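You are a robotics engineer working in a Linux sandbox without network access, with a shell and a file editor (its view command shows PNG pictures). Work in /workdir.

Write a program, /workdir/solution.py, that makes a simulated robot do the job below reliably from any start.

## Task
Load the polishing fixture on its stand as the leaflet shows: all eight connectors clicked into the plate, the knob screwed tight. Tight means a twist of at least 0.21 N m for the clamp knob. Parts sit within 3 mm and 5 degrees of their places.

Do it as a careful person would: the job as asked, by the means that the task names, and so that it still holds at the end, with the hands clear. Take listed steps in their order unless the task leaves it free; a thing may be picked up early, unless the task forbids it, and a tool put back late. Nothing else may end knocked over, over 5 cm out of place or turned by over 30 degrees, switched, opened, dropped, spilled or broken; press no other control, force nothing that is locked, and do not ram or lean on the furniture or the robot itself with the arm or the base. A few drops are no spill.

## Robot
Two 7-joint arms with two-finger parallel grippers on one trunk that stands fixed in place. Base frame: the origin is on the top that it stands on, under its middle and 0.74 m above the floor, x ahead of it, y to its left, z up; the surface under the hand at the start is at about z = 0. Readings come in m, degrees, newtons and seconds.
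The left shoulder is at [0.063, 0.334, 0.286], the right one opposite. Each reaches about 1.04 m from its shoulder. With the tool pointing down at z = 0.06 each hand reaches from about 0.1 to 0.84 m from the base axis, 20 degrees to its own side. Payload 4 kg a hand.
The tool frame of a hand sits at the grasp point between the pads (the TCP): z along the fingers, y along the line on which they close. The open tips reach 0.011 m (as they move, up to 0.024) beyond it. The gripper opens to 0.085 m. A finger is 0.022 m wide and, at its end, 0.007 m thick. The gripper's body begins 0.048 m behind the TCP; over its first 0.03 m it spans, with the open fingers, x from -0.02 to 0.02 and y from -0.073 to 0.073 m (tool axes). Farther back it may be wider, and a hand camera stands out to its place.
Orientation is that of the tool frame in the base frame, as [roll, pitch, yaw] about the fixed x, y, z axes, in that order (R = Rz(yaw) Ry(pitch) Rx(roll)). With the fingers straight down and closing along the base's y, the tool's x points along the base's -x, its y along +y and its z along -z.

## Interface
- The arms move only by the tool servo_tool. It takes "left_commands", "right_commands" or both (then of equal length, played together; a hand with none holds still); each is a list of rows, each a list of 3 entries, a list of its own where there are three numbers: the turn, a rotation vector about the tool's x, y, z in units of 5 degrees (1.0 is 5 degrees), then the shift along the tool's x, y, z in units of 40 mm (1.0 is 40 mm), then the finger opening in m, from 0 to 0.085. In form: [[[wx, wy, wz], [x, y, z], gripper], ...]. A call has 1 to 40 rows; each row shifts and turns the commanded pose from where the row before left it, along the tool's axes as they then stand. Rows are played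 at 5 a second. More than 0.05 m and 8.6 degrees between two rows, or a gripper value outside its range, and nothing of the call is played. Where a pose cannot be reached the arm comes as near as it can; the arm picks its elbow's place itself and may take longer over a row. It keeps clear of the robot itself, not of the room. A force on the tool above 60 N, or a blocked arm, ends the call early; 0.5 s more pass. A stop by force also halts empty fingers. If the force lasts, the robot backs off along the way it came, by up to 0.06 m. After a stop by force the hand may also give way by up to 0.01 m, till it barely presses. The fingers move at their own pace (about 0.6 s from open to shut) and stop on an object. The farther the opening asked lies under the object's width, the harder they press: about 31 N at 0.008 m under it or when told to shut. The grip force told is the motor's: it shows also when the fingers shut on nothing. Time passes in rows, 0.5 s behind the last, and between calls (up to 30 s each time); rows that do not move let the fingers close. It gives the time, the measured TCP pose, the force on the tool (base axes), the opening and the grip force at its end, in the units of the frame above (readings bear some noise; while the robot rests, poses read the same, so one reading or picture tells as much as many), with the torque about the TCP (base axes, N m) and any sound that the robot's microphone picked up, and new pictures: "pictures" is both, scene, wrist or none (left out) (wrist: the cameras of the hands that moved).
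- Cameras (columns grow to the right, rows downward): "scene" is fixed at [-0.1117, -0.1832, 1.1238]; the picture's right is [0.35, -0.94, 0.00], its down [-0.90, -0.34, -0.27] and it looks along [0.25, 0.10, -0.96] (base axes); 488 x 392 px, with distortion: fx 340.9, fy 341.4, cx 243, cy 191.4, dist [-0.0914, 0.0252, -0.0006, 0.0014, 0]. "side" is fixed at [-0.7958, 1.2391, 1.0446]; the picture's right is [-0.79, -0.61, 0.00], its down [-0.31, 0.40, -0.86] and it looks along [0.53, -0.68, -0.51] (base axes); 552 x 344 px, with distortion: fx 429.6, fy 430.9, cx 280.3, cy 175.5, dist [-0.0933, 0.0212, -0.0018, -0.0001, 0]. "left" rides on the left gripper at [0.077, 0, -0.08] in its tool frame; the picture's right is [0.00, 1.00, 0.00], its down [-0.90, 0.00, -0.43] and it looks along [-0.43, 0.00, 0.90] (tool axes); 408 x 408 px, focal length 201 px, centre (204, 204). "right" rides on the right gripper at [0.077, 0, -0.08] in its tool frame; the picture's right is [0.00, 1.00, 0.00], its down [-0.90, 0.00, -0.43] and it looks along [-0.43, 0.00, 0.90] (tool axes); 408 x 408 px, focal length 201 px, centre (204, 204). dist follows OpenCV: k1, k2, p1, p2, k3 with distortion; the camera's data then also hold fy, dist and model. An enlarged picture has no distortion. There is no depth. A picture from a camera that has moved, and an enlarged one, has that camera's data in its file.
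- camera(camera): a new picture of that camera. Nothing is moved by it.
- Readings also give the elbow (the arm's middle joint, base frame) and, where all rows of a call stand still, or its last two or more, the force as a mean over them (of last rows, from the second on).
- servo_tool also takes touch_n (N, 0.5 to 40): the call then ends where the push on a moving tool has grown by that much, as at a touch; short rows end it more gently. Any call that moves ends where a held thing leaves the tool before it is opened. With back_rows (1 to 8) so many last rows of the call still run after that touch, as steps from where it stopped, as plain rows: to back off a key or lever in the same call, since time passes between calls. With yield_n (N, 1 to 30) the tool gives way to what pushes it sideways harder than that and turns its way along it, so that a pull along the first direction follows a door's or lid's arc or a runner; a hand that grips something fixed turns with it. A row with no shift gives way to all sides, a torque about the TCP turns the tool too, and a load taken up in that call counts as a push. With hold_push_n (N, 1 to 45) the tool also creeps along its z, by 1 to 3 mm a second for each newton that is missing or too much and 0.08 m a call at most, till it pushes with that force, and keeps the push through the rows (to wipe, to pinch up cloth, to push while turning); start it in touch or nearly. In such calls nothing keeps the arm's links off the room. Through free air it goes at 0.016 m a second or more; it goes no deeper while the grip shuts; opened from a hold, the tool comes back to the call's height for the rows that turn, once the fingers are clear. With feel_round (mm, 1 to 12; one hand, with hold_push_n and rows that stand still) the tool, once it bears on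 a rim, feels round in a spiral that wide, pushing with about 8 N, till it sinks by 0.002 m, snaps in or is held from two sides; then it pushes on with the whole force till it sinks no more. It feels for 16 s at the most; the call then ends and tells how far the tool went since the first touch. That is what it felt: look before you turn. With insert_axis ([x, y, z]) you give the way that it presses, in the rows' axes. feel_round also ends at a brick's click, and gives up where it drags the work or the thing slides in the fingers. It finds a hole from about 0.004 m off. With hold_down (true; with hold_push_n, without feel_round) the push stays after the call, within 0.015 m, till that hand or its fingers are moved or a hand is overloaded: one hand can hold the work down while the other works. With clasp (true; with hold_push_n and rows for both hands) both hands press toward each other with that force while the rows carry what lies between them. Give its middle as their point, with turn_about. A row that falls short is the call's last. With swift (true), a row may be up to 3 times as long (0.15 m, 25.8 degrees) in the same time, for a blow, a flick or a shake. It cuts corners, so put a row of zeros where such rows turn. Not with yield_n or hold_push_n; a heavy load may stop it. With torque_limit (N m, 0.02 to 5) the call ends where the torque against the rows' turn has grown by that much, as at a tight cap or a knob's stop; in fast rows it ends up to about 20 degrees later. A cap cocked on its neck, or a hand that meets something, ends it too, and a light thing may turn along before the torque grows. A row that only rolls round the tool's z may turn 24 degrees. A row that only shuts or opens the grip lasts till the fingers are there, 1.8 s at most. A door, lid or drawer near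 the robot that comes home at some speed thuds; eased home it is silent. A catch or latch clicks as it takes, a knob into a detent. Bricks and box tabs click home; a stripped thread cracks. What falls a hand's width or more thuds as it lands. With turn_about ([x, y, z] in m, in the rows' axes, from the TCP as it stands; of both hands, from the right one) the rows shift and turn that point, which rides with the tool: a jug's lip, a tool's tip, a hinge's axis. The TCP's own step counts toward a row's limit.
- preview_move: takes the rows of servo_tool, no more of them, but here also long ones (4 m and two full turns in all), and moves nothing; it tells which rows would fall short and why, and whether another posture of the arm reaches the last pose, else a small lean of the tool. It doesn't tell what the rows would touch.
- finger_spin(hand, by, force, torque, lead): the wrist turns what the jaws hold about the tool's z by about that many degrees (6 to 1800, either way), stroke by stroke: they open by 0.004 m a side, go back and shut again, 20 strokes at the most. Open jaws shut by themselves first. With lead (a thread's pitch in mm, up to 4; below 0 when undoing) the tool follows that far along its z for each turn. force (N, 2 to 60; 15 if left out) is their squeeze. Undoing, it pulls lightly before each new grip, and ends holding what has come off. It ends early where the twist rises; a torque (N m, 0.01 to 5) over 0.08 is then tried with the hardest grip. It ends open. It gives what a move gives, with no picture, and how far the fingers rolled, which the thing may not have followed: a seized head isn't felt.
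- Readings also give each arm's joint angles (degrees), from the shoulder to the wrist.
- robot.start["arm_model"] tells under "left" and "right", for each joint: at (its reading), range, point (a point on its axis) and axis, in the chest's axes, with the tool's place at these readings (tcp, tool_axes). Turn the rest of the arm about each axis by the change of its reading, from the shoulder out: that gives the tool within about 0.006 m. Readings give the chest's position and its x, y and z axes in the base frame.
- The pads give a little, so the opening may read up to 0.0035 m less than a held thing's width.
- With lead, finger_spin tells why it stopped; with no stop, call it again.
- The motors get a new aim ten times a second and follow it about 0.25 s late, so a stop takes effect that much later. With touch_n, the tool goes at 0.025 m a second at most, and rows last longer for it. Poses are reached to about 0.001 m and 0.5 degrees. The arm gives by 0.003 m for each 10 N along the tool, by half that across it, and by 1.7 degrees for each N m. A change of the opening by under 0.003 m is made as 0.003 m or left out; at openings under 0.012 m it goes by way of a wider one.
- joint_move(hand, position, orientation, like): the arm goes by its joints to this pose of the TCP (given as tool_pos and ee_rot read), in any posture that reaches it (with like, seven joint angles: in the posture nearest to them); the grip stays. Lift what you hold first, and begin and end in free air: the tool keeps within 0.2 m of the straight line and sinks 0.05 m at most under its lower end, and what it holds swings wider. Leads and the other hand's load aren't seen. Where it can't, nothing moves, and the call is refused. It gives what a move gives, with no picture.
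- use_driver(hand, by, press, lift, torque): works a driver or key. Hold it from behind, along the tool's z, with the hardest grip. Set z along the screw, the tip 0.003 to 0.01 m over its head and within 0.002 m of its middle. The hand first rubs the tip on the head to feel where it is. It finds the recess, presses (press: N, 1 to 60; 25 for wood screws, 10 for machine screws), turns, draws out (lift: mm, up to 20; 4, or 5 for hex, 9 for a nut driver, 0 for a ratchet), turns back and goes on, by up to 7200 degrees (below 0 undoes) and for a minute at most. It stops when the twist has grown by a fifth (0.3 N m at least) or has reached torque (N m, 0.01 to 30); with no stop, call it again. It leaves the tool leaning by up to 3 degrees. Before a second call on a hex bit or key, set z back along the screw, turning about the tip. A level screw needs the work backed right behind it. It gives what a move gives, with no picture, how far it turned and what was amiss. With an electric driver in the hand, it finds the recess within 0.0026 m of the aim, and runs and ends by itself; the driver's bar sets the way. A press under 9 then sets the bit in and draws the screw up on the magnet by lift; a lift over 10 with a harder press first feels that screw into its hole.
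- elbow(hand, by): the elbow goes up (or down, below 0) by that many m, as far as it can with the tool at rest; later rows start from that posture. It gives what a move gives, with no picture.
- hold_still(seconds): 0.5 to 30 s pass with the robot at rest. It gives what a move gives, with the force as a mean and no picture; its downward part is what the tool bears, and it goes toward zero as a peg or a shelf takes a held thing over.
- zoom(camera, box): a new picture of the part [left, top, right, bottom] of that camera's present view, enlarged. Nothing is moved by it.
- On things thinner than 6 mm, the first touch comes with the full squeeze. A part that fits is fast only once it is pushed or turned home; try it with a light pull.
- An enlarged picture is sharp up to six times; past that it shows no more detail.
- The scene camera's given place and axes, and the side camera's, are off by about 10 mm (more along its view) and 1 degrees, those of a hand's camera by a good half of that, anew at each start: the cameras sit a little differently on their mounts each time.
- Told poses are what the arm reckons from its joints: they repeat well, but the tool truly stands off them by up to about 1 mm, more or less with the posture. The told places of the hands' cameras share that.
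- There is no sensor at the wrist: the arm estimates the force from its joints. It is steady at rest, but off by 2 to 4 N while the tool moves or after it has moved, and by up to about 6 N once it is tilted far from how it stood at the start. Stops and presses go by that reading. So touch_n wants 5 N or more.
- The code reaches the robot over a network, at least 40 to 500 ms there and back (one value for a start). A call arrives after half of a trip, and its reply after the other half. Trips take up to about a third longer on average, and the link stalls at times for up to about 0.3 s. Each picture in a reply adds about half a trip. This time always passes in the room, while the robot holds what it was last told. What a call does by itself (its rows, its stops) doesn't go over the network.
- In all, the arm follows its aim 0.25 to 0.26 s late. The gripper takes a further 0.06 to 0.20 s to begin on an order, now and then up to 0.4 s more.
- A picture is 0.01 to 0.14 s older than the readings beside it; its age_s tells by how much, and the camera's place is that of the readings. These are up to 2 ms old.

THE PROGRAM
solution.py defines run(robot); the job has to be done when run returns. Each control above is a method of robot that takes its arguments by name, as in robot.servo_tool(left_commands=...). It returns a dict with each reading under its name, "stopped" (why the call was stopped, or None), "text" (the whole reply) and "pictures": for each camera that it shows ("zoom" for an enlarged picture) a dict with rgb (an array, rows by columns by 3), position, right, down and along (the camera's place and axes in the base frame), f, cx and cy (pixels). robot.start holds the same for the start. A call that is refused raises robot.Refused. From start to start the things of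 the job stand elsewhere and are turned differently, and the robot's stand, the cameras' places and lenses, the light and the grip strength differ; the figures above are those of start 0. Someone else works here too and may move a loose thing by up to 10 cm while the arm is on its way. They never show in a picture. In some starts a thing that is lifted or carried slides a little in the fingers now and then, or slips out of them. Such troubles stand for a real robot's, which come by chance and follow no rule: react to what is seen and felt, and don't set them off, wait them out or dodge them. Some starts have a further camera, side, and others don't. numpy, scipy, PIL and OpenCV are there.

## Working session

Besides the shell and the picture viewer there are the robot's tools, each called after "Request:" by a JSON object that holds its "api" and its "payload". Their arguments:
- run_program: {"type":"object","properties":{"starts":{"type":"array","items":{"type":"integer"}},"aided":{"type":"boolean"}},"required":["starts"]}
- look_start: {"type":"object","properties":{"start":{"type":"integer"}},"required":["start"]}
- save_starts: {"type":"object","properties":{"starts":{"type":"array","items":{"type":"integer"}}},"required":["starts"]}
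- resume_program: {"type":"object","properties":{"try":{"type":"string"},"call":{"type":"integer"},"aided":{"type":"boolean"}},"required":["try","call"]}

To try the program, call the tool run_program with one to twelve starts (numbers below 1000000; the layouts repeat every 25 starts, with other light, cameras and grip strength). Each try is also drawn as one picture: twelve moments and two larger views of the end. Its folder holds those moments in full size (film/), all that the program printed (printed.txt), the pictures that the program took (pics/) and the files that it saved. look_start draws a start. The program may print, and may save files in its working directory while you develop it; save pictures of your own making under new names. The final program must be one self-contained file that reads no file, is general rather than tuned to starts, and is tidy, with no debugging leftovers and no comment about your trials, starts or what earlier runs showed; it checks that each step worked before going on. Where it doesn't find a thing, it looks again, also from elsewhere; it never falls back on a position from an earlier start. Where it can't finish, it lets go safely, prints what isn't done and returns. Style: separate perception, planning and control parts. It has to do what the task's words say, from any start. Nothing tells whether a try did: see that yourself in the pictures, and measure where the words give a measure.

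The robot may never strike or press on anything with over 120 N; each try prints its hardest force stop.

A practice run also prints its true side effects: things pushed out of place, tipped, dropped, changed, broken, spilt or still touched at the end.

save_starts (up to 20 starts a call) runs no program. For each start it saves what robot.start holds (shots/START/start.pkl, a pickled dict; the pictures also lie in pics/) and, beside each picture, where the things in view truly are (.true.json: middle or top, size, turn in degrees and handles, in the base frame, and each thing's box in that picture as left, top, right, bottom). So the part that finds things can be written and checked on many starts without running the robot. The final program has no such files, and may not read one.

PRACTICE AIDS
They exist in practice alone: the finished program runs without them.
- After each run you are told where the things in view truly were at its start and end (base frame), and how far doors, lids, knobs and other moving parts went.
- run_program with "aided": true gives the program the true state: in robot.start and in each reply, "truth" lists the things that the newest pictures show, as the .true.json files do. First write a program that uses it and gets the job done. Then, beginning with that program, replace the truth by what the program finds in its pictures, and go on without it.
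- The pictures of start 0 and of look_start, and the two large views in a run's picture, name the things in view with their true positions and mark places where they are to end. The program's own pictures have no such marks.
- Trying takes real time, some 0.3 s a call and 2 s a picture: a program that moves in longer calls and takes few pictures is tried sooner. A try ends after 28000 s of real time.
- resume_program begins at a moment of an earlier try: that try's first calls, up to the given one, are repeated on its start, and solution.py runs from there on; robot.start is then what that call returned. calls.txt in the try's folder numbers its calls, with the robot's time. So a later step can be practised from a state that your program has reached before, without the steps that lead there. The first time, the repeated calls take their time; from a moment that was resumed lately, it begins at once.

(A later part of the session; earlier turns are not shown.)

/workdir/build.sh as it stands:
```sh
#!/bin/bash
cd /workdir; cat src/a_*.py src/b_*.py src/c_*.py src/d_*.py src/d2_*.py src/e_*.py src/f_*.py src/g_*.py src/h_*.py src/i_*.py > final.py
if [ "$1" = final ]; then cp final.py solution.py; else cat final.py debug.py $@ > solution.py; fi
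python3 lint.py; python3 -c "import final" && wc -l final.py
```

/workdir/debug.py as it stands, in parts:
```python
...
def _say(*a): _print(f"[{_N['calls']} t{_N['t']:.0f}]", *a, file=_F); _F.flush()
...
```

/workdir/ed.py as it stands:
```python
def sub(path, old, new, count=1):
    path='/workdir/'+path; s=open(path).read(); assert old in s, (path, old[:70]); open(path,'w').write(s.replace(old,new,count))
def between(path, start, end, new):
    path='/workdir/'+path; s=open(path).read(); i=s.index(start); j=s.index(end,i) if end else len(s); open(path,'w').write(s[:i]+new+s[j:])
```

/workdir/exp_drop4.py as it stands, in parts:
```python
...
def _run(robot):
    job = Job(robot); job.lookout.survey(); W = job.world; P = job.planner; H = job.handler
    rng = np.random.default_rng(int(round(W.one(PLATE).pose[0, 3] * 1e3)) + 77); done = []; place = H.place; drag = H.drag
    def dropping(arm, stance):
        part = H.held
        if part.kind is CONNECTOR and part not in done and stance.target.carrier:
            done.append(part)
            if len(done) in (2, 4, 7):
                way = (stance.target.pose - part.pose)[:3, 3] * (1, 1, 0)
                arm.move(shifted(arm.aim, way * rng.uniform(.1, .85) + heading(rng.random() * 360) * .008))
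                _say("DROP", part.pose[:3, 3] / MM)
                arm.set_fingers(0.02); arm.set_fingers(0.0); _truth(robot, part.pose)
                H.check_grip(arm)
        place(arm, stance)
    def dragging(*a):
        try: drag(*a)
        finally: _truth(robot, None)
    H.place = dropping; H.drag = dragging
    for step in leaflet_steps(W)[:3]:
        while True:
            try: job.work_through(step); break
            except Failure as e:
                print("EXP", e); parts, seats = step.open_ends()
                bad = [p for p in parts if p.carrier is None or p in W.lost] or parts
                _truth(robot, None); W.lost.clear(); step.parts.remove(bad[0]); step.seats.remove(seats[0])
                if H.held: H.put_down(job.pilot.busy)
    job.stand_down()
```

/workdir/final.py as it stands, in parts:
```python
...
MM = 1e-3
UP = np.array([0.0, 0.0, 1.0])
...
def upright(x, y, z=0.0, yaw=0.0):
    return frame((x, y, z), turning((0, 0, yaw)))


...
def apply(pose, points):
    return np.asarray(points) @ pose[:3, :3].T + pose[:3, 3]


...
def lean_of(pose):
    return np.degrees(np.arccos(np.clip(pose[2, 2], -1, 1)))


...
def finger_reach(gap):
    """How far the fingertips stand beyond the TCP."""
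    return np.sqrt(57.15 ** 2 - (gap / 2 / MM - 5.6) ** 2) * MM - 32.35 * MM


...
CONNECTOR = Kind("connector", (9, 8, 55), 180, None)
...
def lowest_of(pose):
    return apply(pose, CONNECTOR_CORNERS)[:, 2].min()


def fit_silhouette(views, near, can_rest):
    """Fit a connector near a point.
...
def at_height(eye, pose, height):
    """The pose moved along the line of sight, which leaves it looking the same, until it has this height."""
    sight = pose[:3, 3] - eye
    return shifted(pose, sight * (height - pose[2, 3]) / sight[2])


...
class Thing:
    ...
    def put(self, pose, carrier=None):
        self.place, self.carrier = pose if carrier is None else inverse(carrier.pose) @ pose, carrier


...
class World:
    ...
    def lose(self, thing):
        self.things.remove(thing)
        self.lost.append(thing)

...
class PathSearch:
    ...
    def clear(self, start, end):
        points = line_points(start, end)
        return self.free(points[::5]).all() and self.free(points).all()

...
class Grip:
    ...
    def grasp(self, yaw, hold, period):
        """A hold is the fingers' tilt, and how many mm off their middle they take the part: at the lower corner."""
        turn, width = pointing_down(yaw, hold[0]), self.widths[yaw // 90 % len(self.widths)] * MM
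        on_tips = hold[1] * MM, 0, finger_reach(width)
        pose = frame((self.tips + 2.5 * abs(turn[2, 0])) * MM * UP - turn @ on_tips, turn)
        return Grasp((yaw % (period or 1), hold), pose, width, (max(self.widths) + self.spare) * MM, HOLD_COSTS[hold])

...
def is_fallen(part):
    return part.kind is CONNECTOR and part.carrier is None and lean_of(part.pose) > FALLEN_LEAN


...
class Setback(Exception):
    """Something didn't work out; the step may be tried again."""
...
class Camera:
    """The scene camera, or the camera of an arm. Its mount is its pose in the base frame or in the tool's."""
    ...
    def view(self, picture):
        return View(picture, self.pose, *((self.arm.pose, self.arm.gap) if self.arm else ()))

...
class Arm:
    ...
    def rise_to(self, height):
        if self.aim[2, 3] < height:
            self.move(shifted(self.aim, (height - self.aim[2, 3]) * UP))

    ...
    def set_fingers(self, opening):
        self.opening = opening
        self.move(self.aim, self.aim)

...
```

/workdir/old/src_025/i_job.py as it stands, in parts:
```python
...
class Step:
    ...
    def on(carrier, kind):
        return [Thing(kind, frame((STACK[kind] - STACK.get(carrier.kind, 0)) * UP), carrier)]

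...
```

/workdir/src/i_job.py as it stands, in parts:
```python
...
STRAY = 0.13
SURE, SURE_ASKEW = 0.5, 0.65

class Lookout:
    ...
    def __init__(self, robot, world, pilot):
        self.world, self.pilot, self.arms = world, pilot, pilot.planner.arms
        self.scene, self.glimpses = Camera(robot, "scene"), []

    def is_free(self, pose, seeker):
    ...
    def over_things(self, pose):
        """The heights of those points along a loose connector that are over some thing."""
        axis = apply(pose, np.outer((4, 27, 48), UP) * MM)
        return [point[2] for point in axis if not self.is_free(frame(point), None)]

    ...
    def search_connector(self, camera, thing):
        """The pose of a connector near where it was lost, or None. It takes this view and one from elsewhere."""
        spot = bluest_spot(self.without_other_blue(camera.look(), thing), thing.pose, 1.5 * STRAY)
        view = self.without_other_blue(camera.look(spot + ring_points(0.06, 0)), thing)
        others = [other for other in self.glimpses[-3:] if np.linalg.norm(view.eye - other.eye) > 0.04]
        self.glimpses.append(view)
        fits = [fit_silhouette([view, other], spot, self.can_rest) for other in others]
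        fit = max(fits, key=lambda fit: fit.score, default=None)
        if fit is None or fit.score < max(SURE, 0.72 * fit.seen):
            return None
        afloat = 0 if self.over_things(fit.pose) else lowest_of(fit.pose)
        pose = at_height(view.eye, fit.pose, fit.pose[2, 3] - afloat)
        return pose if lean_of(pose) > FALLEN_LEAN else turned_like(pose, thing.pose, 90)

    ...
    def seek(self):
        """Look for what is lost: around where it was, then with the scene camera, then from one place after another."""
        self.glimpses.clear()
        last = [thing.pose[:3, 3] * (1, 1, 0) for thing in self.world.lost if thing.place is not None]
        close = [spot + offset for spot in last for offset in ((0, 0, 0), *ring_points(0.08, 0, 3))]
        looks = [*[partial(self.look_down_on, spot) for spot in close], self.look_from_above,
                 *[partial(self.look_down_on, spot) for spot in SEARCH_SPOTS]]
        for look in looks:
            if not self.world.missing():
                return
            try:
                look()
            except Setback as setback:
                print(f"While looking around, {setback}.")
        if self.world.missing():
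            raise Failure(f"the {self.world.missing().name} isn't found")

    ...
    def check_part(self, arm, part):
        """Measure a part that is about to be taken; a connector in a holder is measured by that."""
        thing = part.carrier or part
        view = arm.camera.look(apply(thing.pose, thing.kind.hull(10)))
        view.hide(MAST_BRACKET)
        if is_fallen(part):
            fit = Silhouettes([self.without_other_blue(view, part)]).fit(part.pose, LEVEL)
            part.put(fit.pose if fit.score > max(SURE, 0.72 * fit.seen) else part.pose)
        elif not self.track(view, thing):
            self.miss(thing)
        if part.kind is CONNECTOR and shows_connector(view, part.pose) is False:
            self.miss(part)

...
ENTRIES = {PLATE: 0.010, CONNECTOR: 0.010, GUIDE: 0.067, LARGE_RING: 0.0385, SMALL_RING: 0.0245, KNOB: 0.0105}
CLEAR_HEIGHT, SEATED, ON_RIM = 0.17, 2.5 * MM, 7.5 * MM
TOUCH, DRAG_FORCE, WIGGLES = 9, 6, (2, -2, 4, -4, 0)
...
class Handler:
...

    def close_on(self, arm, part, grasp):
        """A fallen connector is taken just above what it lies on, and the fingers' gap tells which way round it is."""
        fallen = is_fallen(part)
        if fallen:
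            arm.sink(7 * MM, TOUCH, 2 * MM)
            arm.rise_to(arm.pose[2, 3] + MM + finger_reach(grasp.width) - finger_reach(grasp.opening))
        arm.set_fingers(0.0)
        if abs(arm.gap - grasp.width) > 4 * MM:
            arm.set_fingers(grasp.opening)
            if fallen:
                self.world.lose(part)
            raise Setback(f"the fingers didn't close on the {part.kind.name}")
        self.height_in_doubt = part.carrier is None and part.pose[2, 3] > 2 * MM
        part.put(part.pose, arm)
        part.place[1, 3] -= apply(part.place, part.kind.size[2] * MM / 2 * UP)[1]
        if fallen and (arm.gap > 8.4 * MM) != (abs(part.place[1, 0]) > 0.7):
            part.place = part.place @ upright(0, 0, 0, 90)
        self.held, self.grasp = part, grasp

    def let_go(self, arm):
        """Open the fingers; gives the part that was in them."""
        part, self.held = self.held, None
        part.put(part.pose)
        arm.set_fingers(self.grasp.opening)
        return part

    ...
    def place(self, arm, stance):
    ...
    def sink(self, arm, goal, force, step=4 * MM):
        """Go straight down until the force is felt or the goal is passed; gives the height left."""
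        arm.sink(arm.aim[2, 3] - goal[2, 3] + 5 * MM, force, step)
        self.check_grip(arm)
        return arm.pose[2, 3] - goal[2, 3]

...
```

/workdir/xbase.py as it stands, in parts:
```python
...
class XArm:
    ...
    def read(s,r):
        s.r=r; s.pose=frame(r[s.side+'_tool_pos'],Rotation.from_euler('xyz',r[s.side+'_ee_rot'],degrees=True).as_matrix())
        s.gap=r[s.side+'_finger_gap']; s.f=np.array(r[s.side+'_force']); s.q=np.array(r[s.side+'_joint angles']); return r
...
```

View /workdir/v/a.png

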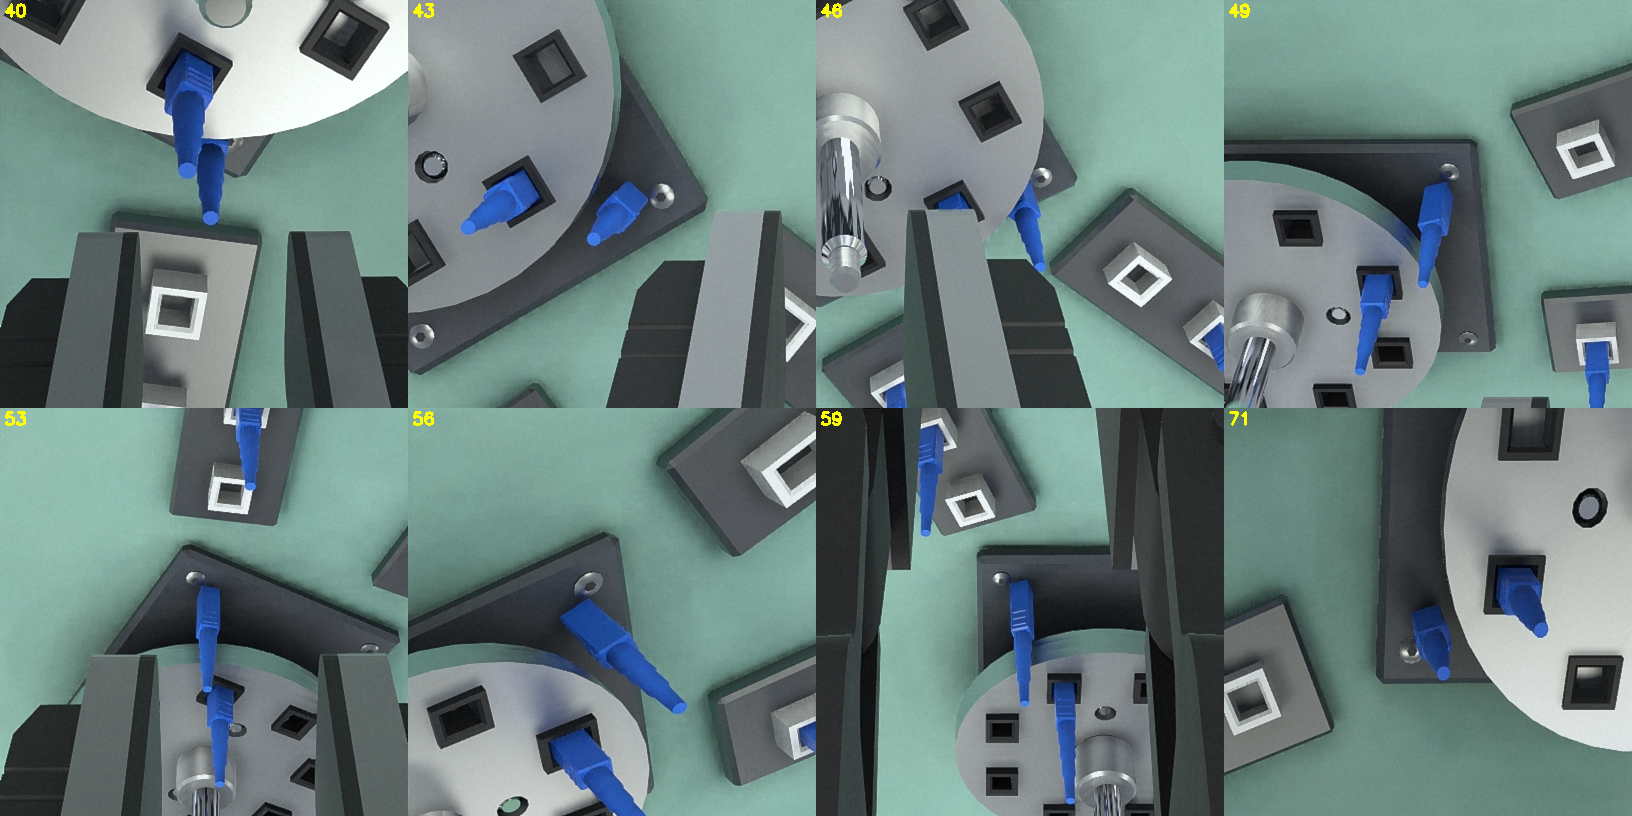

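```bash
cd /workdir; cat > t.py <<'E'
from ed import *
P='src/i_job.py'
sub(P,'''        self.scene, self.glimpses = Camera(robot, "scene"), []
''','''        self.scene, self.glimpses, self.sightings = Camera(robot, "scene"), [], []
''')
sub(P,'''        """The pose of a connector near where it was lost, or None. It takes this view and one from elsewhere."""
''','''        """The pose of a connector near where it was lost, or None.

        It takes this view and one from elsewhere. The more views there have been, the less their best fit has to score.
        """
''')
sub(P,'''        fits = [fit_silhouette([view, other], spot, self.can_rest) for other in others]
        fit = max(fits, key=lambda fit: fit.score, default=None)
        if fit is None or fit.score < max(SURE, 0.72 * fit.seen):
            return None
        afloat = 0 if self.over_things(fit.pose) else lowest_of(fit.pose)
        pose = at_height(view.eye, fit.pose, fit.pose[2, 3] - afloat)
''','''        self.sightings += [(fit_silhouette([view, other], spot, self.can_rest), view.eye) for other in others]
        share = SURE_SHAPE - 0.06 * max(len(self.glimpses) - 3, 0)
        good = [(fit, eye) for fit, eye in self.sightings if fit.score > max(SURE, share * fit.seen)]
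        if not good:
            return None
        fit, eye = max(good, key=lambda sighting: sighting[0].score)
        self.sightings.clear()
        afloat = 0 if self.over_things(fit.pose) else lowest_of(fit.pose)
        pose = at_height(eye, fit.pose, fit.pose[2, 3] - afloat)
''')
sub(P,'SURE, SURE_ASKEW = 0.5, 0.65','SURE, SURE_ASKEW, SURE_SHAPE = 0.5, 0.65, 0.72')
sub(P,'max(SURE, 0.72 * fit.seen) else part.pose','max(SURE, SURE_SHAPE * fit.seen) else part.pose')
sub(P,'''        self.glimpses.clear()
''','''        self.glimpses, self.sightings = [], []
''')
between(P,'''    def close_on(self''','''    def let_go(self''','''    def close_on(self, arm, part, grasp):
        """A fallen connector is taken just above what it lies on. The fingers' gap tells which way round a loose one is."""
        fallen, loose = is_fallen(part), part.carrier is None
        if fallen:
            arm.sink(7 * MM, TOUCH, 2 * MM)
            arm.rise_to(arm.pose[2, 3] + MM + finger_reach(grasp.width) - finger_reach(grasp.opening))
        arm.set_fingers(0.0)
        if abs(arm.gap - grasp.width) > 4 * MM:
            arm.set_fingers(grasp.opening)
            if fallen:
                self.world.lose(part)
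            raise Setback(f"the fingers didn't close on the {part.kind.name}")
        self.height_in_doubt = loose and part.pose[2, 3] > 2 * MM
        part.put(part.pose, arm)
        part.place[1, 3] -= apply(part.place, part.kind.size[2] * MM / 2 * UP)[1]
        self.held, self.grasp = part, grasp
        by_body = part.kind is CONNECTOR and abs(arm.gap - BODY_GAP) < 1.5 * MM
        if loose and by_body and (arm.gap > BODY_GAP) != (abs(part.place[1, 0]) > 0.7):
            part.place = part.place @ upright(0, 0, 0, 90)
            if not fallen:
                raise Setback("the connector stood the other way round")

''')
sub(P,'CLEAR_HEIGHT, SEATED, ON_RIM = 0.17, 2.5 * MM, 7.5 * MM','CLEAR_HEIGHT, SEATED, ON_RIM, BODY_GAP = 0.17, 2.5 * MM, 7.5 * MM, 8.4 * MM')
E
python3 t.py; ./build.sh | tail -3; python3 lint.py; grep -n "sightings\|glimpses\|fit_silhouette" debug.py; cat debug.py | head -120
```

```text
long lines []
DUPLICATES []
2420 final.py
unused local radius ring_points
unused local height ring_points
unused local at misses
unused local distance pedestal_edge
unused local length guesses
unused local shifts best_yaws
unused local best best_yaws
unused local windows fit_on_table
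unused local spread fit_on_table
unused local outline fit_on_table
unused local tolerance fit_on_table
unused local tolerance fit_askew
unused local spread fit_askew
unused local stats mat_corners
unused local cover connector_outline
unused local rated fit_silhouette
unused local silhouettes fit_silhouette
unused local lying fit_silhouette
unused local middle connector_support
unused local side fit_held_connector
unused local kind all
unused local carrier on
unused local height disc_balls
unused local kind body_room
unused local tall links_room
unused local drawn_back approaches
unused local period grasps
unused local pose side_grasps
unused local pose end_grasps
unused local extra pair_up
unused local part cheapest
unused local seat cheapest
unused local without obstacles
unused local arm picks
unused local grasps picks
unused local ways transfers
unused local obstacles free_spots
unused local mat free_spots
unused local there by_way_of
unused local onward by_way_of
unused local angle roomier_spots
unused local busy plucking
unused local point viewpoint
unused local heights viewpoint
unused local seeker is_free
unused local share search_connector
unused local centre scan_closely
unused local holder survey
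unused local joined open_ends
unused local guide leaflet_steps
unused local side sockets
unused globals ['end_grasps', 'side_grasps']
unknown attrs {'x': 734}
unused attrs []
long lines []
DUPLICATES []
69:_wrap(globals(), "fit_silhouette", lambda f, vs, near, cr: _say(f"  silh#{vs[0].n},{vs[1].n} mid{apply(f.pose,(0,0,.0275))/MM} lean{lean_of(f.pose):.0f} dir{np.degrees(np.arctan2(f.pose[1,2],f.pose[0,2])):.0f} s{f.score:.2f}/{f.seen:.2f}"))


# ---- practice only ----
import pickle, traceback, time
np.set_printoptions(precision=2, suppress=True, linewidth=200)
_F = open("debug.txt", "w"); _LOG = []; _N = dict(calls=0, t=0.0, pics=0); _print = print
def _say(*a): _print(f"[{_N['calls']} t{_N['t']:.0f}]", *a, file=_F); _F.flush()
def print(*a): _say("PRINT", *a); _print(*a)
def _d(P): return f"{P[:3,3]/MM} y{yaw_of(P):.1f} l{turn_vector(P[:3,:3]@turning((0,0,-yaw_of(P))))[:2]}"
class _Robot:
    def __init__(s, r): s._r = r; s.start = r.start; s.Refused = r.Refused
    def __getattr__(s, name):
        def call(**k):
            _N["calls"] += 1
            try: r = getattr(s._r, name)(**k)
            except s.Refused as e: _say("REFUSED", name, e, np.round(k.get("like", 0)), np.round(np.multiply(k.get("position", 0), 1e3))); raise
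            _N["t"] = r.get("t", _N["t"])
            side = k.get("hand") or next((x[:-9] for x in k if x.endswith("_commands")), None)
            if name == "preview_move":
                if "fall short" in r["text"]: _say("preview", r["text"][:400])
            elif side:
                extra = [l for l in r["text"].split("\n") if not l.startswith(("left_", "right_", "chest", "t:", "right joints allow", "left joints allow"))]
                opt = {a: b for a, b in k.items() if a not in ("hand", "position", "orientation", "like", "pictures", "insert_axis") and not a.endswith("_commands")}
                e = f" dq{np.abs(np.array(r[side+'_joint angles'])-k['like']).max():.0f} q{np.array(r[side+'_joint angles']).round()}" if name == "joint_move" else ""
                _say(f"  {name[:5]} {side[0]} {opt or ''} {np.array(r[side+'_tool_pos'])*1e3} F{np.array(r[side+'_force'])} g{r[side+'_finger_gap']*1e3:.1f}{e}", (r["stopped"] or "").split("; the commanded")[0].replace("the force on the tool changed by as much as was asked", "TOUCH").split("hand): ")[-1], [l for l in extra if not l.startswith("stopped in row")] or "", f"T{r[side+'_torque']}" if name == "finger_spin" else "")
            return r
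        return call
def _wrap(owner, name, after=None, before=None):
    f = owner[name] if isinstance(owner, dict) else getattr(owner, name)
    def g(*a, **k):
        if before: before(*a, **k)
        r = f(*a, **k)
        if after: after(r, *a, **k)
        return r
    if isinstance(owner, dict): owner[name] = g
    else: setattr(owner, name, g)
def _view(v, cam, pic):
    _N["pics"] += 1; v.n = _N["pics"]
    _LOG.append(dict(n=v.n, call=_N["calls"], cam=cam.name, pose=v.pose, tool=v.tool, gap=v.gap, fits=[],
                     pic={k: x for k, x in pic.items() if k != "rgb"}, jpg=cv2.imencode(".png", pic["rgb"][..., ::-1])[1].tobytes()))
_wrap(Camera, "view", _view)
def _fit(tag):
    def after(f, view, kind, pose, *a, **k):
        _LOG[view.n - 1]["fits"].append((tag, kind.name, pose, f.pose, f.score))
        if tag == "held": _say(f"  held#{view.n} {kind.name} d{(inverse(view.tool)@f.pose)[:3,3]/MM-(inverse(view.tool)@pose)[:3,3]/MM} r{turn_vector(view.tool[:3,:3].T@f.pose[:3,:3]@pose[:3,:3].T@view.tool[:3,:3])} s{f.score:.2f}/{f.seen:.2f} at {f.pose[:3,3]/MM}")
        elif tag == "askew": _say(f"  askew#{view.n} {kind.name} {_d(f.pose)} s{f.score:.2f}/{f.seen:.2f}")
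        elif view.focal[0] > 205 and view.distortion is None or f.score < .5: _say(f"  fit#{view.n} {kind.name} {f.pose[:3,3]/MM} d{(f.pose[:3,3]-pose[:3,3])/MM} y{yaw_of(f.pose):.1f} s{f.score:.2f}/{f.seen:.2f}")
    return after
_wrap(globals(), "fit_on_table", _fit("table")); _wrap(globals(), "fit_held", _fit("held"))
_wrap(globals(), "fit_askew", _fit("askew"))
_wrap(globals(), "find_mount", lambda r, *a: _say("mount", round(r[1], 2), (r[0][:3, 3] - SIGHT_LINE[:3, 3]) / MM))
_wrap(globals(), "find_drift", lambda r, *a: _say("drift", round(r[1], 2)))
_wrap(Lookout, "survey", lambda r, s: _say("WORLD", [(t.kind.name, t.pose[:2, 3].round(3).tolist(), round(yaw_of(t.pose))) for t in s.world.things], "LOST", [t.kind.name for t in s.world.lost]))
def _save(): pickle.dump(_LOG, open("log.pkl", "wb"))
_wrap(Handler, "pick", before=lambda s, arm, st: _say("PICK", st.target.kind.name, arm.side, f"{st.grasp.way} c{st.cost:.0f}", st.target.pose[:3, 3] / MM))
_wrap(Handler, "drag", before=lambda s, arm, st, e: _say("DRAG", arm.side, f"{st.grasp.way} c{st.cost:.0f}", st.target.pose[:3, 3] / MM, "by", (e.pose - st.target.pose)[:3, 3] / MM))
_wrap(Handler, "place", before=lambda s, arm, st: _say("PLACE", st.target.kind.name, arm.side, f"{st.grasp.way} c{st.cost:.0f}", st.target.pose[:3, 3] / MM, "" if st.target.carrier else "STAGE"))
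_work = Job.work
def _work2(s):
    try: _work(s)
    except (Setback, Failure): raise
    except Exception: print(traceback.format_exc()); raise
Job.work = _work2
_run = run
def run(robot):
    try: _run(_Robot(robot))
    except Exception: print(traceback.format_exc())
    finally: _save(); _print("end", _N)
_wrap(globals(), "fit_silhouette", lambda f, vs, near, cr: _say(f"  silh#{vs[0].n},{vs[1].n} mid{apply(f.pose,(0,0,.0275))/MM} lean{lean_of(f.pose):.0f} dir{np.degrees(np.arctan2(f.pose[1,2],f.pose[0,2])):.0f} s{f.score:.2f}/{f.seen:.2f}"))
```

```bash
cd /workdir; cat src/e_world.py src/f_arm.py src/h_control.py
```

```text
@dataclass(eq=False)
class Thing:
    """A part and its place, in the base frame or in that of what carries it: another part or a hand.

    A part that has never been seen has no place.
    """
    kind: Kind
    place: np.ndarray
    carrier: object = None

    @property
    def pose(self):
        return self.place if self.carrier is None else self.carrier.pose @ self.place

    def put(self, pose, carrier=None):
        self.place, self.carrier = pose if carrier is None else inverse(carrier.pose) @ pose, carrier


@dataclass
class World:
    """What is known of the bench: the things whose places are known, and those that are still to be found."""
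    things: list = field(default_factory=list)
    lost: list = field(default_factory=list)
    mat: np.ndarray = None
    partition: np.ndarray = None

    def all(self, kind):
        return [thing for thing in self.things if thing.kind is kind]

    def one(self, kind):
        return next(iter(self.all(kind)), None)

    def on(self, carrier):
        return [thing for thing in self.things if thing.carrier is carrier]

    def missing(self):
        """The kind of something that is still to be found, or None."""
        return self.lost[0].kind if self.lost else LEAFLET if self.partition is None else None

    def lose(self, thing):
        self.things.remove(thing)
        self.lost.append(thing)

    def find(self, thing, pose, carrier=None):
        thing.put(pose, carrier)
        self.lost.remove(thing)
        self.things.append(thing)


# ======================================================================================================
# Planning
# ======================================================================================================

TWISTS = np.array([0, -20, 20, -45, 45, -70, 70, -100, 100])
JOINT_SPEED = 20.0
JOINT_STIFFNESS, DRIVE_STIFFNESS = 970.0, 3100.0
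FAR = 0.03


class Kinematics:
    """An arm's joints, built from the model that the robot tells; it stands straight up with all joints at zero."""

    def __init__(self, model, chest):
        self.limits = np.array(model["range"], float)
        self.axes, self.points = unit(np.array(model["axis"], float)), apply(chest, model["point"])
        self.home = chest @ frame(model["tcp"], Rotation.from_matrix(np.transpose(model["tool_axes"])).as_matrix())
        self.axes = self.axes @ chest[:3, :3].T
        (self.home,), (self.points,), (self.axes,) = self.forward(-np.array([model["at"]]))
        self.shoulder = self.points[1]
        self.upper, self.fore = np.diff(self.points[[1, 3, 5], 2])
        self.hand = np.linalg.norm(self.home[:3, 3] - self.points[5])

    def forward(self, joints, count=7):
        """The tool's poses and the joints' points and axes, with the first count joints turned."""
        turn, shift = np.tile(np.eye(3), (len(joints), 1, 1)), np.zeros((len(joints), 3))
        points, axes = np.zeros((2, len(joints), 7, 3))
        for k in range(7):
            points[:, k], axes[:, k] = turn @ self.points[k] + shift, turn @ self.axes[k]
            if k < count:
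                turn = turn @ rotations(self.axes[k], joints[:, k])
                shift = points[:, k] - turn @ self.points[k]
        tools = np.tile(np.eye(4), (len(joints), 1, 1))
        tools[:, :3, :3], tools[:, :3, 3] = turn @ self.home[:3, :3], turn @ self.home[:3, 3] + shift
        return tools, points, axes

    def solve(self, tools, twists):
        """The joint angles that reach the tools' poses with the third joint at twists; nan where there are none."""
        wrists = tools[:, :3, 3] - self.hand * tools[:, :3, 2]
        x, y, z = (wrists - self.shoulder).T
        sign = np.sign(self.axes[:, 2])
        stretch = (x * x + y * y + z * z - self.upper ** 2 - self.fore ** 2) / (2 * self.upper * self.fore)
        bend = np.arccos(np.clip(stretch, -1, 0.995))
        swing = np.radians(twists) * sign[2]
        ahead, aside = self.fore * np.sin(bend) * (np.cos(swing), np.sin(swing))
        level = np.sqrt(np.maximum(x * x + y * y - aside ** 2, 1e-6))
        joints = np.zeros((len(tools), 7))
        joints[:, :4] = np.degrees([sign[0] * (np.arctan2(y, x) - np.arctan2(aside, level)),
                                    np.arctan2(level, z) - np.arctan2(ahead, self.upper + self.fore * np.cos(bend)),
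                                    np.radians(twists), bend]).T
        for _ in range(3):
            _, points, axes = self.forward(joints, 4)
            slopes = np.cross(axes[:, [0, 1, 3]], points[:, 5:6] - points[:, [0, 1, 3]])
            step = np.linalg.solve(slopes @ slopes.transpose(0, 2, 1) + 1e-6 * np.eye(3),
                                   slopes @ (wrists - points[:, 5])[..., None])
            joints[:, [0, 1, 3]] += np.clip(np.degrees(step[..., 0]), -15, 15)
        straight, points, _ = self.forward(joints, 4)
        rest = self.home[:3, :3] @ straight[:, :3, :3].transpose(0, 2, 1) @ tools[:, :3, :3] @ self.home[:3, :3].T
        joints[:, 4:] = np.degrees([sign[4] * np.arctan2(rest[:, 1, 2], rest[:, 0, 2]),
                                    np.arccos(np.clip(rest[:, 2, 2], -1, 1)),
                                    sign[6] * np.arctan2(rest[:, 2, 1], -rest[:, 2, 0])]).T
        joints[np.linalg.norm(wrists - points[:, 5], axis=1) > MM] = np.nan
        return joints

    def postures(self, tools):
        """For each pose, the joint angles of each twist with the wrist bent either way."""
        joints = self.solve(np.repeat(tools, len(TWISTS), axis=0), np.tile(TWISTS, len(tools)))
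        joints = joints.reshape(len(tools), -1, 7)
        flipped = joints * (1, 1, 1, 1, 1, -1, 1) + (0, 0, 0, 0, 180, 0, 180)
        return (np.concatenate([joints, flipped], axis=1) + 180) % 360 - 180

    def compliance(self, joints):
        """The matrix that takes a force of the tool to how far the arm gives: joints and drive act as springs."""
        (tool,), (points,), (axes,) = self.forward(joints[None])
        levers = np.cross(axes[:4], tool[:3, 3] - points[:4])
        return levers.T @ levers / JOINT_STIFFNESS + np.eye(3) / DRIVE_STIFFNESS

    def strain(self, joints):
        """What a posture costs for being near a joint's end or a straight wrist or elbow; inf if it is too near."""
        room = np.minimum(joints - self.limits[:, 0], self.limits[:, 1] - joints) / (6, 6, 6, 2.5, 6, 4, 8)
        room = np.concatenate([room, np.abs(joints[..., [3, 5]]) / (18, 11)], axis=-1)
        cost = 6 * np.sum(np.clip(1.5 - room / 2, 0, 1) ** 2, axis=-1) + np.abs(joints[..., 2]) / 45
        return np.where(np.all(room > 1, axis=-1), cost, np.inf)


def balls(points, radius):
    """Obstacles are balls: rows of x, y, z and radius. These are given in millimetres."""
    points = np.reshape(points, (-1, 3))
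    return np.column_stack([points, np.broadcast_to(radius, len(points))]) * MM


def rod_balls(start, end, radius):
    count = int(np.linalg.norm(np.subtract(end, start)) / (0.7 * np.min(radius))) + 2
    return balls(np.linspace(start, end, count), radius)


def sheet_balls(corner, one, other, radius):
    """A parallelogram from its corner along two sides."""
    steps = [np.linspace(0, 1, int(np.linalg.norm(side) / (1.4 * radius)) + 2) for side in (one, other)]
    return balls(np.add(corner, np.array(list(itertools.product(*steps))) @ np.array([one, other])), radius)


def disc_balls(radius, height, size):
    rings = np.linspace(0, radius - 0.75 * size, int(radius / size / 1.3) + 1)
    return balls([ring * heading(angle) + height * UP for ring in rings
                  for angle in np.linspace(0, 360, int(5 * ring / size) + 1, endpoint=False)], size)


def moved_balls(pose, group):
    return np.column_stack([apply(pose, group[:, :3]), group[:, 3]])


def leaflet_balls():
    side, back = np.array([205.0, 0, 0]), np.array([0, 90.0, 0])
    foot, top = np.add(LEAFLET_FOOT, (0, 6, -3)), np.add(LEAFLET_TOP, (0, 4, -5))
    cheeks = [rod_balls(sign * side + foot + share * (top - foot), sign * side + back + share * (top - back), 13)[::2]
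              for sign in (-1, 1) for share in np.linspace(0, 0.9, 12)]
    return np.vstack([sheet_balls(foot - side, 2 * side, top - foot, 13),
                      sheet_balls(back - 0.9 * side, 1.8 * side, top - back - 20 * UP, 28), *cheeks])


BODIES = {
    STAND: np.vstack([sheet_balls((-73, -48, -2), (146, 0, 0), (0, 96, 0), 12), disc_balls(39, 23, 10),
                      balls([(-26, 0, 35), (26, 0, 35)], 6)]),
    HOLDER: np.vstack([sheet_balls((-79, -16, 0), (158, 0, 0), (0, 32, 0), 9), balls(SLOT_SPOTS + 8 * UP, 11)]),
    PLATE: np.vstack([disc_balls(65, 5, 8), balls((0, 0, 18), 14), rod_balls((0, 0, 30), (0, 0, 78), 6.5),
                      rod_balls((0, 0, 84), (0, 0, 91), 4.7)]),
    GUIDE: np.vstack([disc_balls(62, -1, 7), balls([(0, 0, 10), (0, 0, 14)], 16)]),
    LARGE_RING: disc_balls(28, 6, 9),
    SMALL_RING: disc_balls(21, 6, 9),
    KNOB: balls((0, 0, 5), 17),
    CONNECTOR: np.vstack([rod_balls((0, 0, 4), (0, 0, 21), 5.8), rod_balls((0, 0, 27), (0, 0, 40), 4),
                          rod_balls((0, 0, 44), (0, 0, 53), 2.8)]),
    LEAFLET: leaflet_balls(),
}
PARTITION = sheet_balls((-900, 25, 0), (1800, 0, 0), (0, 0, 320), 45)
MAST = np.vstack([disc_balls(52, 25, 25), sheet_balls((-95, -10, 80), (130, 0, 0), (0, 20, 0), 28),
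                  rod_balls((-10, 0, 100), (-160, 0, 710), 26), rod_balls((-160, 0, 710), (-140, 0, 850), 30),
                  balls((-130, 0, 880), 90)])
MAST_BRACKET = box_corners(*box((-95, 63), (-30, 30), (70, 108)))
HAND_BODY = np.array([box((-40, 40), (-40, 40), (-130, -78)), box((0, 70), (-22, 22), (-120, -86)),
                      box((55, 108), (-24, 24), (-118, -70)), box((0, 86), (-56, 56), (-175, -128)),
                      box((-55, 0), (-30, 30), (-122, -80))])
LINK_RADII = np.array([0.055, 0.052, 0.048])
SELF_MARGIN = 6 * MM
APPROACH_SHARES = (0, 0.06, 0.14, 0.26, 0.45, 0.7, 1)


def link_ends(tools, points):
    """The ends of upper arm, forearm and wrist."""
    return np.concatenate([points[:, [1, 3, 5]], (tools[:, :3, 3] - 0.135 * tools[:, :3, 2])[:, None]], axis=1)


def hand_room(tools, gap, obstacles):
    """For each pose, the distance from the hand to the nearest obstacle, up to FAR. Each pose may have its own."""
    boxes = np.vstack([finger_boxes(gap), HAND_BODY])
    local = (obstacles[..., :3] - tools[:, None, :3, 3]) @ tools[:, :3, :3]
    radii = np.broadcast_to(obstacles[..., 3], local.shape[:2])
    outside = np.maximum(boxes[:, 0].min(axis=0) - local, local - boxes[:, 1].max(axis=0)).max(axis=-1)
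    near = np.nonzero(outside < radii + FAR)
    points, least = local[near].astype(np.float32), np.inf
    for low, high in boxes.astype(np.float32):
        least = np.minimum(least, np.sum(np.square(points - np.clip(points, low, high)), axis=-1))
    room = np.full(len(tools), FAR)
    np.minimum.at(room, near[0], np.sqrt(least) - radii[near])
    return room


def hand_height(tools, gap):
    """For each pose, the height of the hand's lowest corner."""
    boxes = np.vstack([finger_boxes(gap), HAND_BODY])
    middles, halves = boxes.mean(axis=1).T, (boxes[:, 1] - boxes[:, 0]).T / 2
    return tools[:, 2, 3] + np.min(tools[:, 2, :3] @ middles - np.abs(tools[:, 2, :3]) @ halves, axis=1)


def rod_room(starts, ends, obstacles):
    """For each rod, the distance from its axis to the nearest obstacle."""
    lengths = np.linalg.norm(ends - starts, axis=1, keepdims=True)
    ways, centres = (ends - starts) / lengths, obstacles[:, :3]
    along = ways @ centres.T - np.sum(ways * starts, axis=1, keepdims=True)
    square = np.sum(centres ** 2, axis=1) - 2 * starts @ centres.T + np.sum(starts ** 2, axis=1, keepdims=True)
    nearest = np.clip(along, 0, lengths)
    return np.min(np.sqrt(np.abs(square - 2 * along * nearest + nearest ** 2)) - obstacles[:, 3], axis=1, initial=1.0)


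def load_room(poses, kind, obstacles, floor):
    """For each pose of a carried part, its distance to the nearest obstacle or the floor, up to FAR."""
    local = (obstacles[:, :3] - poses[:, None, :3, 3]) @ poses[:, :3, :3]
    half = kind.size[2] * MM / 2
    aside = np.maximum(np.hypot(local[..., 0], local[..., 1]) - kind.radius, 0)
    room = np.hypot(aside, np.maximum(np.abs(local[..., 2] - half) - half, 0)) - obstacles[:, 3]
    lowest = poses[:, 2, 3] + np.minimum(2 * half * poses[:, 2, 2], 0) - kind.radius * np.hypot(*poses[:, 2, :2].T)
    return np.minimum(room.min(axis=1, initial=FAR), lowest - floor)


def body_room(poses, kind, obstacles):
    """Like load_room, but closer to the part's shape, and heedless of the floor."""
    bodies = np.array([moved_balls(pose, BODIES[kind]) for pose in poses])[:, :, None]
    rooms = np.linalg.norm(bodies[..., :3] - obstacles[:, :3], axis=-1) - bodies[..., 3] - obstacles[:, 3]
    return rooms.min(axis=(1, 2), initial=FAR)


def column_balls(kinematics):
    return rod_balls(kinematics.points[0] * (1, 1, 0) / MM, kinematics.shoulder / MM, 52)


def box_balls(low, high, cell=28 * MM):
    counts = np.ceil((high - low) / cell)
    size = (high - low) / counts
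    centres = low + size * (np.array(list(np.ndindex(*counts.astype(int)))) + 0.5)
    return balls(centres / MM, np.linalg.norm(size) / 2 / MM)


def arm_balls(kinematics, joints, gap):
    """An arm as an obstacle to the other one, with the margin that the robot itself keeps between them."""
    tools, points, _ = kinematics.forward(np.array([joints]))
    ends = link_ends(tools, points)[0] / MM
    hand = np.vstack([box_balls(*corners) for corners in (*finger_boxes(gap), *HAND_BODY)])
    links = [rod_balls(start, end, radius / MM + 4) for start, end, radius in zip(ends, ends[1:], LINK_RADII)]
    return np.vstack([column_balls(kinematics), moved_balls(tools[0], hand), *links]) + (0, 0, 0, SELF_MARGIN)


class Space:
    """The room that one arm has among obstacles."""

    def __init__(self, kinematics, obstacles, floor=0.0):
        self.kinematics, self.floor = kinematics, floor
        self.others = obstacles[obstacles[:, 2] + obstacles[:, 3] > 0.1]
        self.obstacles = np.vstack([obstacles, column_balls(kinematics)])

    def links_room(self, joints, gap):
        """The room of the links, among the obstacles and to the arm's own hand."""
        tools, points, _ = self.kinematics.forward(joints)
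        ends = link_ends(tools, points)
        tall = np.vstack([self.others, column_balls(self.kinematics)])
        rooms = [rod_room(ends[:, k], ends[:, k + 1], tall if k else self.others) - LINK_RADII[k] for k in range(3)]
        upper_arm = np.linspace(ends[:, 0], ends[:, 1], 7, axis=1)
        upper_arm = np.concatenate([upper_arm, np.full((len(joints), 7, 1), LINK_RADII[0])], axis=2)
        return np.min([*rooms, hand_room(tools, gap, upper_arm), ends[..., 2].min(axis=1) - 0.06], axis=0)

    def room(self, joints, gap, load=None):
        """The room of the whole arm; load is the kind of a carried part and its pose in the tool frame."""
        tools = self.kinematics.forward(joints)[0]
        low, high = tools[:, :3, 3].min(axis=0) - 0.3, tools[:, :3, 3].max(axis=0) + 0.3
        near = self.obstacles[np.all((self.obstacles[:, :3] > low) & (self.obstacles[:, :3] < high), axis=1)]
        rooms = [self.links_room(joints, gap), hand_room(tools, gap, near), hand_height(tools, gap) - self.floor]
        if load:
            rooms.append(load_room(tools @ load[1], load[0], near, self.floor))
        return np.min(rooms, axis=0)

    def approaches(self, tools, backs, gap, slack=0.0):
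        """Postures from which the hand can come straight to the tools' poses, starting these shifts back.

        Gives their costs, inf where it can't, and the joint angles at the start: one row of them for each pose.
        """
        def drawn_back(share):
            poses = tools.copy()
            poses[:, :3, 3] += share * backs
            return poses

        levels = np.array([self.kinematics.postures(drawn_back(share)) for share in (0, 0.5, 1)])
        cost = self.kinematics.strain(levels).max(axis=0)
        cost[~(np.abs(np.diff(levels, axis=0)).max(axis=(0, 3)) < 40)] = np.inf
        heights = hand_height(tools, gap)
        cost[heights < self.floor - MM] = np.inf
        for index in np.flatnonzero(np.isfinite(cost).any(axis=1)):
            near = np.linalg.norm(self.obstacles[:, :2] - tools[index, :2, 3], axis=1) - self.obstacles[:, 3] < 0.25
            near &= self.obstacles[:, 2] + self.obstacles[:, 3] > heights[index]
            column = np.array([shifted(tools[index], share * backs[index]) for share in APPROACH_SHARES])
            cost[index] += crowding(hand_room(column, gap, self.obstacles[near]).min(), 1.5 * MM - slack, 8 * MM)
        open_ones = np.nonzero(np.isfinite(cost))
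        for level in levels[[0, 2]]:
            for chunk in np.array_split(np.arange(len(open_ones[0])), len(open_ones[0]) // 500 + 1):
                where = open_ones[0][chunk], open_ones[1][chunk]
                cost[where] += crowding(self.links_room(level[where], gap), 8 * MM, FAR) / 2
        return cost, np.nan_to_num(levels[2])


def crowding(room, least, ample):
    """What it costs to have only this much room."""
    return np.where(room < least, np.inf, 12 * np.clip((ample - room) / (ample - least), 0, 1) ** 2)


def travel_time(starts, ends):
    return np.abs(ends - starts).max(axis=-1) / JOINT_SPEED


# ======================================================================================================
# Control
# ======================================================================================================

class Setback(Exception):
    """Something didn't work out; the step may be tried again."""


class Failure(Exception):
    """The job can't go on."""


class Camera:
    """The scene camera, or the camera of an arm. Its mount is its pose in the base frame or in the tool's."""

    def __init__(self, robot, name, arm=None):
        self.robot, self.name, self.arm = robot, name, arm
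        self.told = told_pose(robot.start["pictures"][name])
        self.mount = inverse(arm.pose) @ self.told if arm else self.told
        self.lens = View(robot.start["pictures"][name], self.told)

    @property
    def pose(self):
        return self.arm.pose @ self.mount if self.arm else self.mount

    def view(self, picture):
        return View(picture, self.pose, *((self.arm.pose, self.arm.gap) if self.arm else ()))

    def enlarge(self, low, high):
        reply = self.robot.zoom(camera=self.name, box=[int(edge) for edge in (*low, *high)])
        return self.view(reply["pictures"]["zoom"])

    def look(self, points=None):
        """A new view: the whole picture, or the part of it that shows these points."""
        if points is None:
            return self.view(self.robot.camera(camera=self.name)["pictures"][self.name])
        self.lens.pose, size = self.pose, self.lens.size
        pixels = np.clip(self.lens.project(points), 0, size)
        half = np.clip(np.max(np.ptp(pixels, axis=0) / size), 1 / 6, 1) * size / 2
        centre = np.clip((pixels.min(axis=0) + pixels.max(axis=0)) / 2, half, size - half)
        return self.enlarge(centre - half, centre + half)

    def calibrate(self):
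        """Find the camera's true place on the hand from the open fingers; tells whether they were made out."""
        tips = [box_corners(*box((-16, 16), (side * 34, side * 64), (-34, 20))) for side in (-1, 1)]
        mount, score = find_mount([self.look(apply(self.arm.pose, tip)) for tip in tips])
        if score > 0.8:
            self.mount = mount
        return score > 0.8


ROW_TURN, ROW_SHIFT, MOST_ROWS = 5, 0.04, 40


class Arm:
    """One arm: its last readings, the sounds heard so far, the pose that it aims at, and the moves that it can make.

    Rows count from the aim, not from the measured pose, which strays a little and gives under a load.
    """

    def __init__(self, robot, side):
        self.robot, self.side = robot, side
        chest = frame(robot.start["chest position"], np.transpose(robot.start["chest axes"]))
        self.kinematics = Kinematics(robot.start["arm_model"][side], chest)
        self.shunned, self.opening, self.heard = [], WIDEST, ""
        self.note(robot.start)
        self.camera = Camera(robot, side, self)

    def note(self, reply, aim=None):
        turn = Rotation.from_euler("xyz", reply[f"{self.side}_ee_rot"], degrees=True).as_matrix()
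        self.pose = frame(reply[f"{self.side}_tool_pos"], turn)
        self.joints, self.gap = np.array(reply[f"{self.side}_joint angles"], float), reply[f"{self.side}_finger_gap"]
        self.stopped = reply.get("stopped")
        self.heard += "".join(line for line in reply.get("text", "").splitlines() if line.startswith("heard"))
        give = (3 + 0.6 * np.linalg.norm(reply[f"{self.side}_force"])) * MM
        followed = aim is not None and not self.stopped and np.linalg.norm(aim[:3, 3] - self.pose[:3, 3]) < give
        self.aim = aim if followed else self.pose

    def rows(self, targets, step):
        """The rows that lead straight through the targets, each with the pose at which it ends."""
        rows, start = [], self.aim
        for target in targets:
            turn, shift = turn_vector(start[:3, :3].T @ target[:3, :3]), target[:3, 3] - start[:3, 3]
            count = int(max(np.linalg.norm(shift) / step, np.linalg.norm(turn) / 6)) + 1
            poses = [frame(start[:3, 3] + shift * share, start[:3, :3] @ turning(turn * share))
                     for share in np.linspace(0, 1, count + 1)]
            for before, after in zip(poses, poses[1:]):
                motion = np.round([turn / ROW_TURN / count, shift @ before[:3, :3] / ROW_SHIFT / count], 6)
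                rows.append(([*motion.tolist(), float(self.opening)], after))
            start = target
        return rows

    def play(self, rows, **options):
        for first in range(0, len(rows), MOST_ROWS):
            commands, ends = zip(*rows[first:first + MOST_ROWS])
            try:
                reply = self.robot.servo_tool(**{f"{self.side}_commands": list(commands)}, pictures="none", **options)
            except self.robot.Refused as refusal:
                raise Setback(f"a move was refused: {refusal}") from refusal
            self.note(reply, ends[-1])
            if self.stopped:
                break

    def move(self, *targets, step=0.02, **options):
        self.play(self.rows(targets, step), **options)

    def sink(self, depth, force, step):
        """Go straight down until this force is felt."""
        start = self.aim
        self.move(shifted(start, -depth * UP), step=step, touch_n=force)
        if self.stopped and apart(start, self.pose) < 2 * MM:
            self.aim = shifted(start, (self.pose[2, 3] - start[2, 3]) * UP)

    def rise_to(self, height):
        if self.aim[2, 3] < height:
            self.move(shifted(self.aim, (height - self.aim[2, 3]) * UP))

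    def press(self, touching, force):
        """Press with this force on what the tool just touches at that pose."""
        self.move(shifted(touching, self.kinematics.compliance(self.joints) @ force), step=0.002)

    def set_fingers(self, opening):
        self.opening = opening
        self.move(self.aim, self.aim)

    def feel_in(self, force):
        """Feel round for the hole under the held part."""
        self.move(self.aim, self.aim, hold_push_n=force, feel_round=3, insert_axis=(-self.pose[2, :3]).tolist())
        self.aim = self.pose

    def can_reach(self, *targets):
        commands = [row for row, _ in self.rows(targets, 0.03)[:MOST_ROWS]]
        return "fall short" not in self.robot.preview_move(**{f"{self.side}_commands": commands})["text"]

    def jump(self, joints):
        """Go straight to these joint angles."""
        pose = self.kinematics.forward(joints[None])[0][0]
        orientation = Rotation.from_matrix(pose[:3, :3]).as_euler("xyz", degrees=True)
        try:
            reply = self.robot.joint_move(hand=self.side, position=pose[:3, 3].tolist(),
                                          orientation=orientation.tolist(), like=joints.tolist())
        except self.robot.Refused as refusal:
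            raise Setback(f"a joint move was refused: {refusal}") from refusal
        self.note(reply, pose)
        self.aim = shifted(self.aim, (self.pose[:3, 3] - self.aim[:3, 3]) / 2)
        if self.stopped or np.abs(self.joints - joints).max() > 25:
            raise Setback(f"the {self.side} arm didn't arrive: {self.stopped}")

    def spin(self, by, **options):
        """Turn what is between the fingers, which end open; gives how far they rolled."""
        reply = self.robot.finger_spin(hand=self.side, by=by, **options)
        self.note(reply)
        self.opening = self.gap
        return reply["fingers rolled"]


class Pilot:
    """Moves one arm at a time across the bench, while the other rests out of its way."""

    def __init__(self, planner):
        self.planner, self.busy = planner, None

    def follow(self, arm, goal):
        try:
            stops = self.planner.path(arm, goal)
            if not stops:
                raise Setback(f"the {arm.side} arm has no free path")
            for joints in stops:
                arm.jump(joints)
        except Setback:
            arm.shunned.append(goal)
            raise

    def forget(self):
        """Give the shunned postures another chance."""
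        for arm in self.planner.arms:
            arm.shunned.clear()

    def rest(self, arm):
        if np.abs(arm.joints - REST).max() > 15:
            self.follow(arm, REST)

    def travel(self, arm, goal):
        self.rest(self.planner.other(arm))
        self.busy = arm
        if np.abs(arm.joints - goal).max() > 3:
            self.follow(arm, goal)
```

```bash
cd /workdir; python3 - <<'E'
s=open('exp_drop4.py').read()
s=s.replace("""        place(arm, stance)
""","""        place(arm, stance)
        if part.kind is CONNECTOR and part.carrier is None and lean_of(part.pose) < 10 and part not in flipped:
            flipped.append(part); part.put(part.pose @ upright(0, 0, 0, 90)); _say("FLIPPED")
""").replace("done = []; place","done = []; flipped = []; place")
open('exp_drop5.py','w').write(s)
E
./build.sh exp_drop5.py | tail -3; mkdir -p old/src_045 && cp src/*.py old/src_045/
```

```text
long lines []
DUPLICATES []
2420 final.py
```

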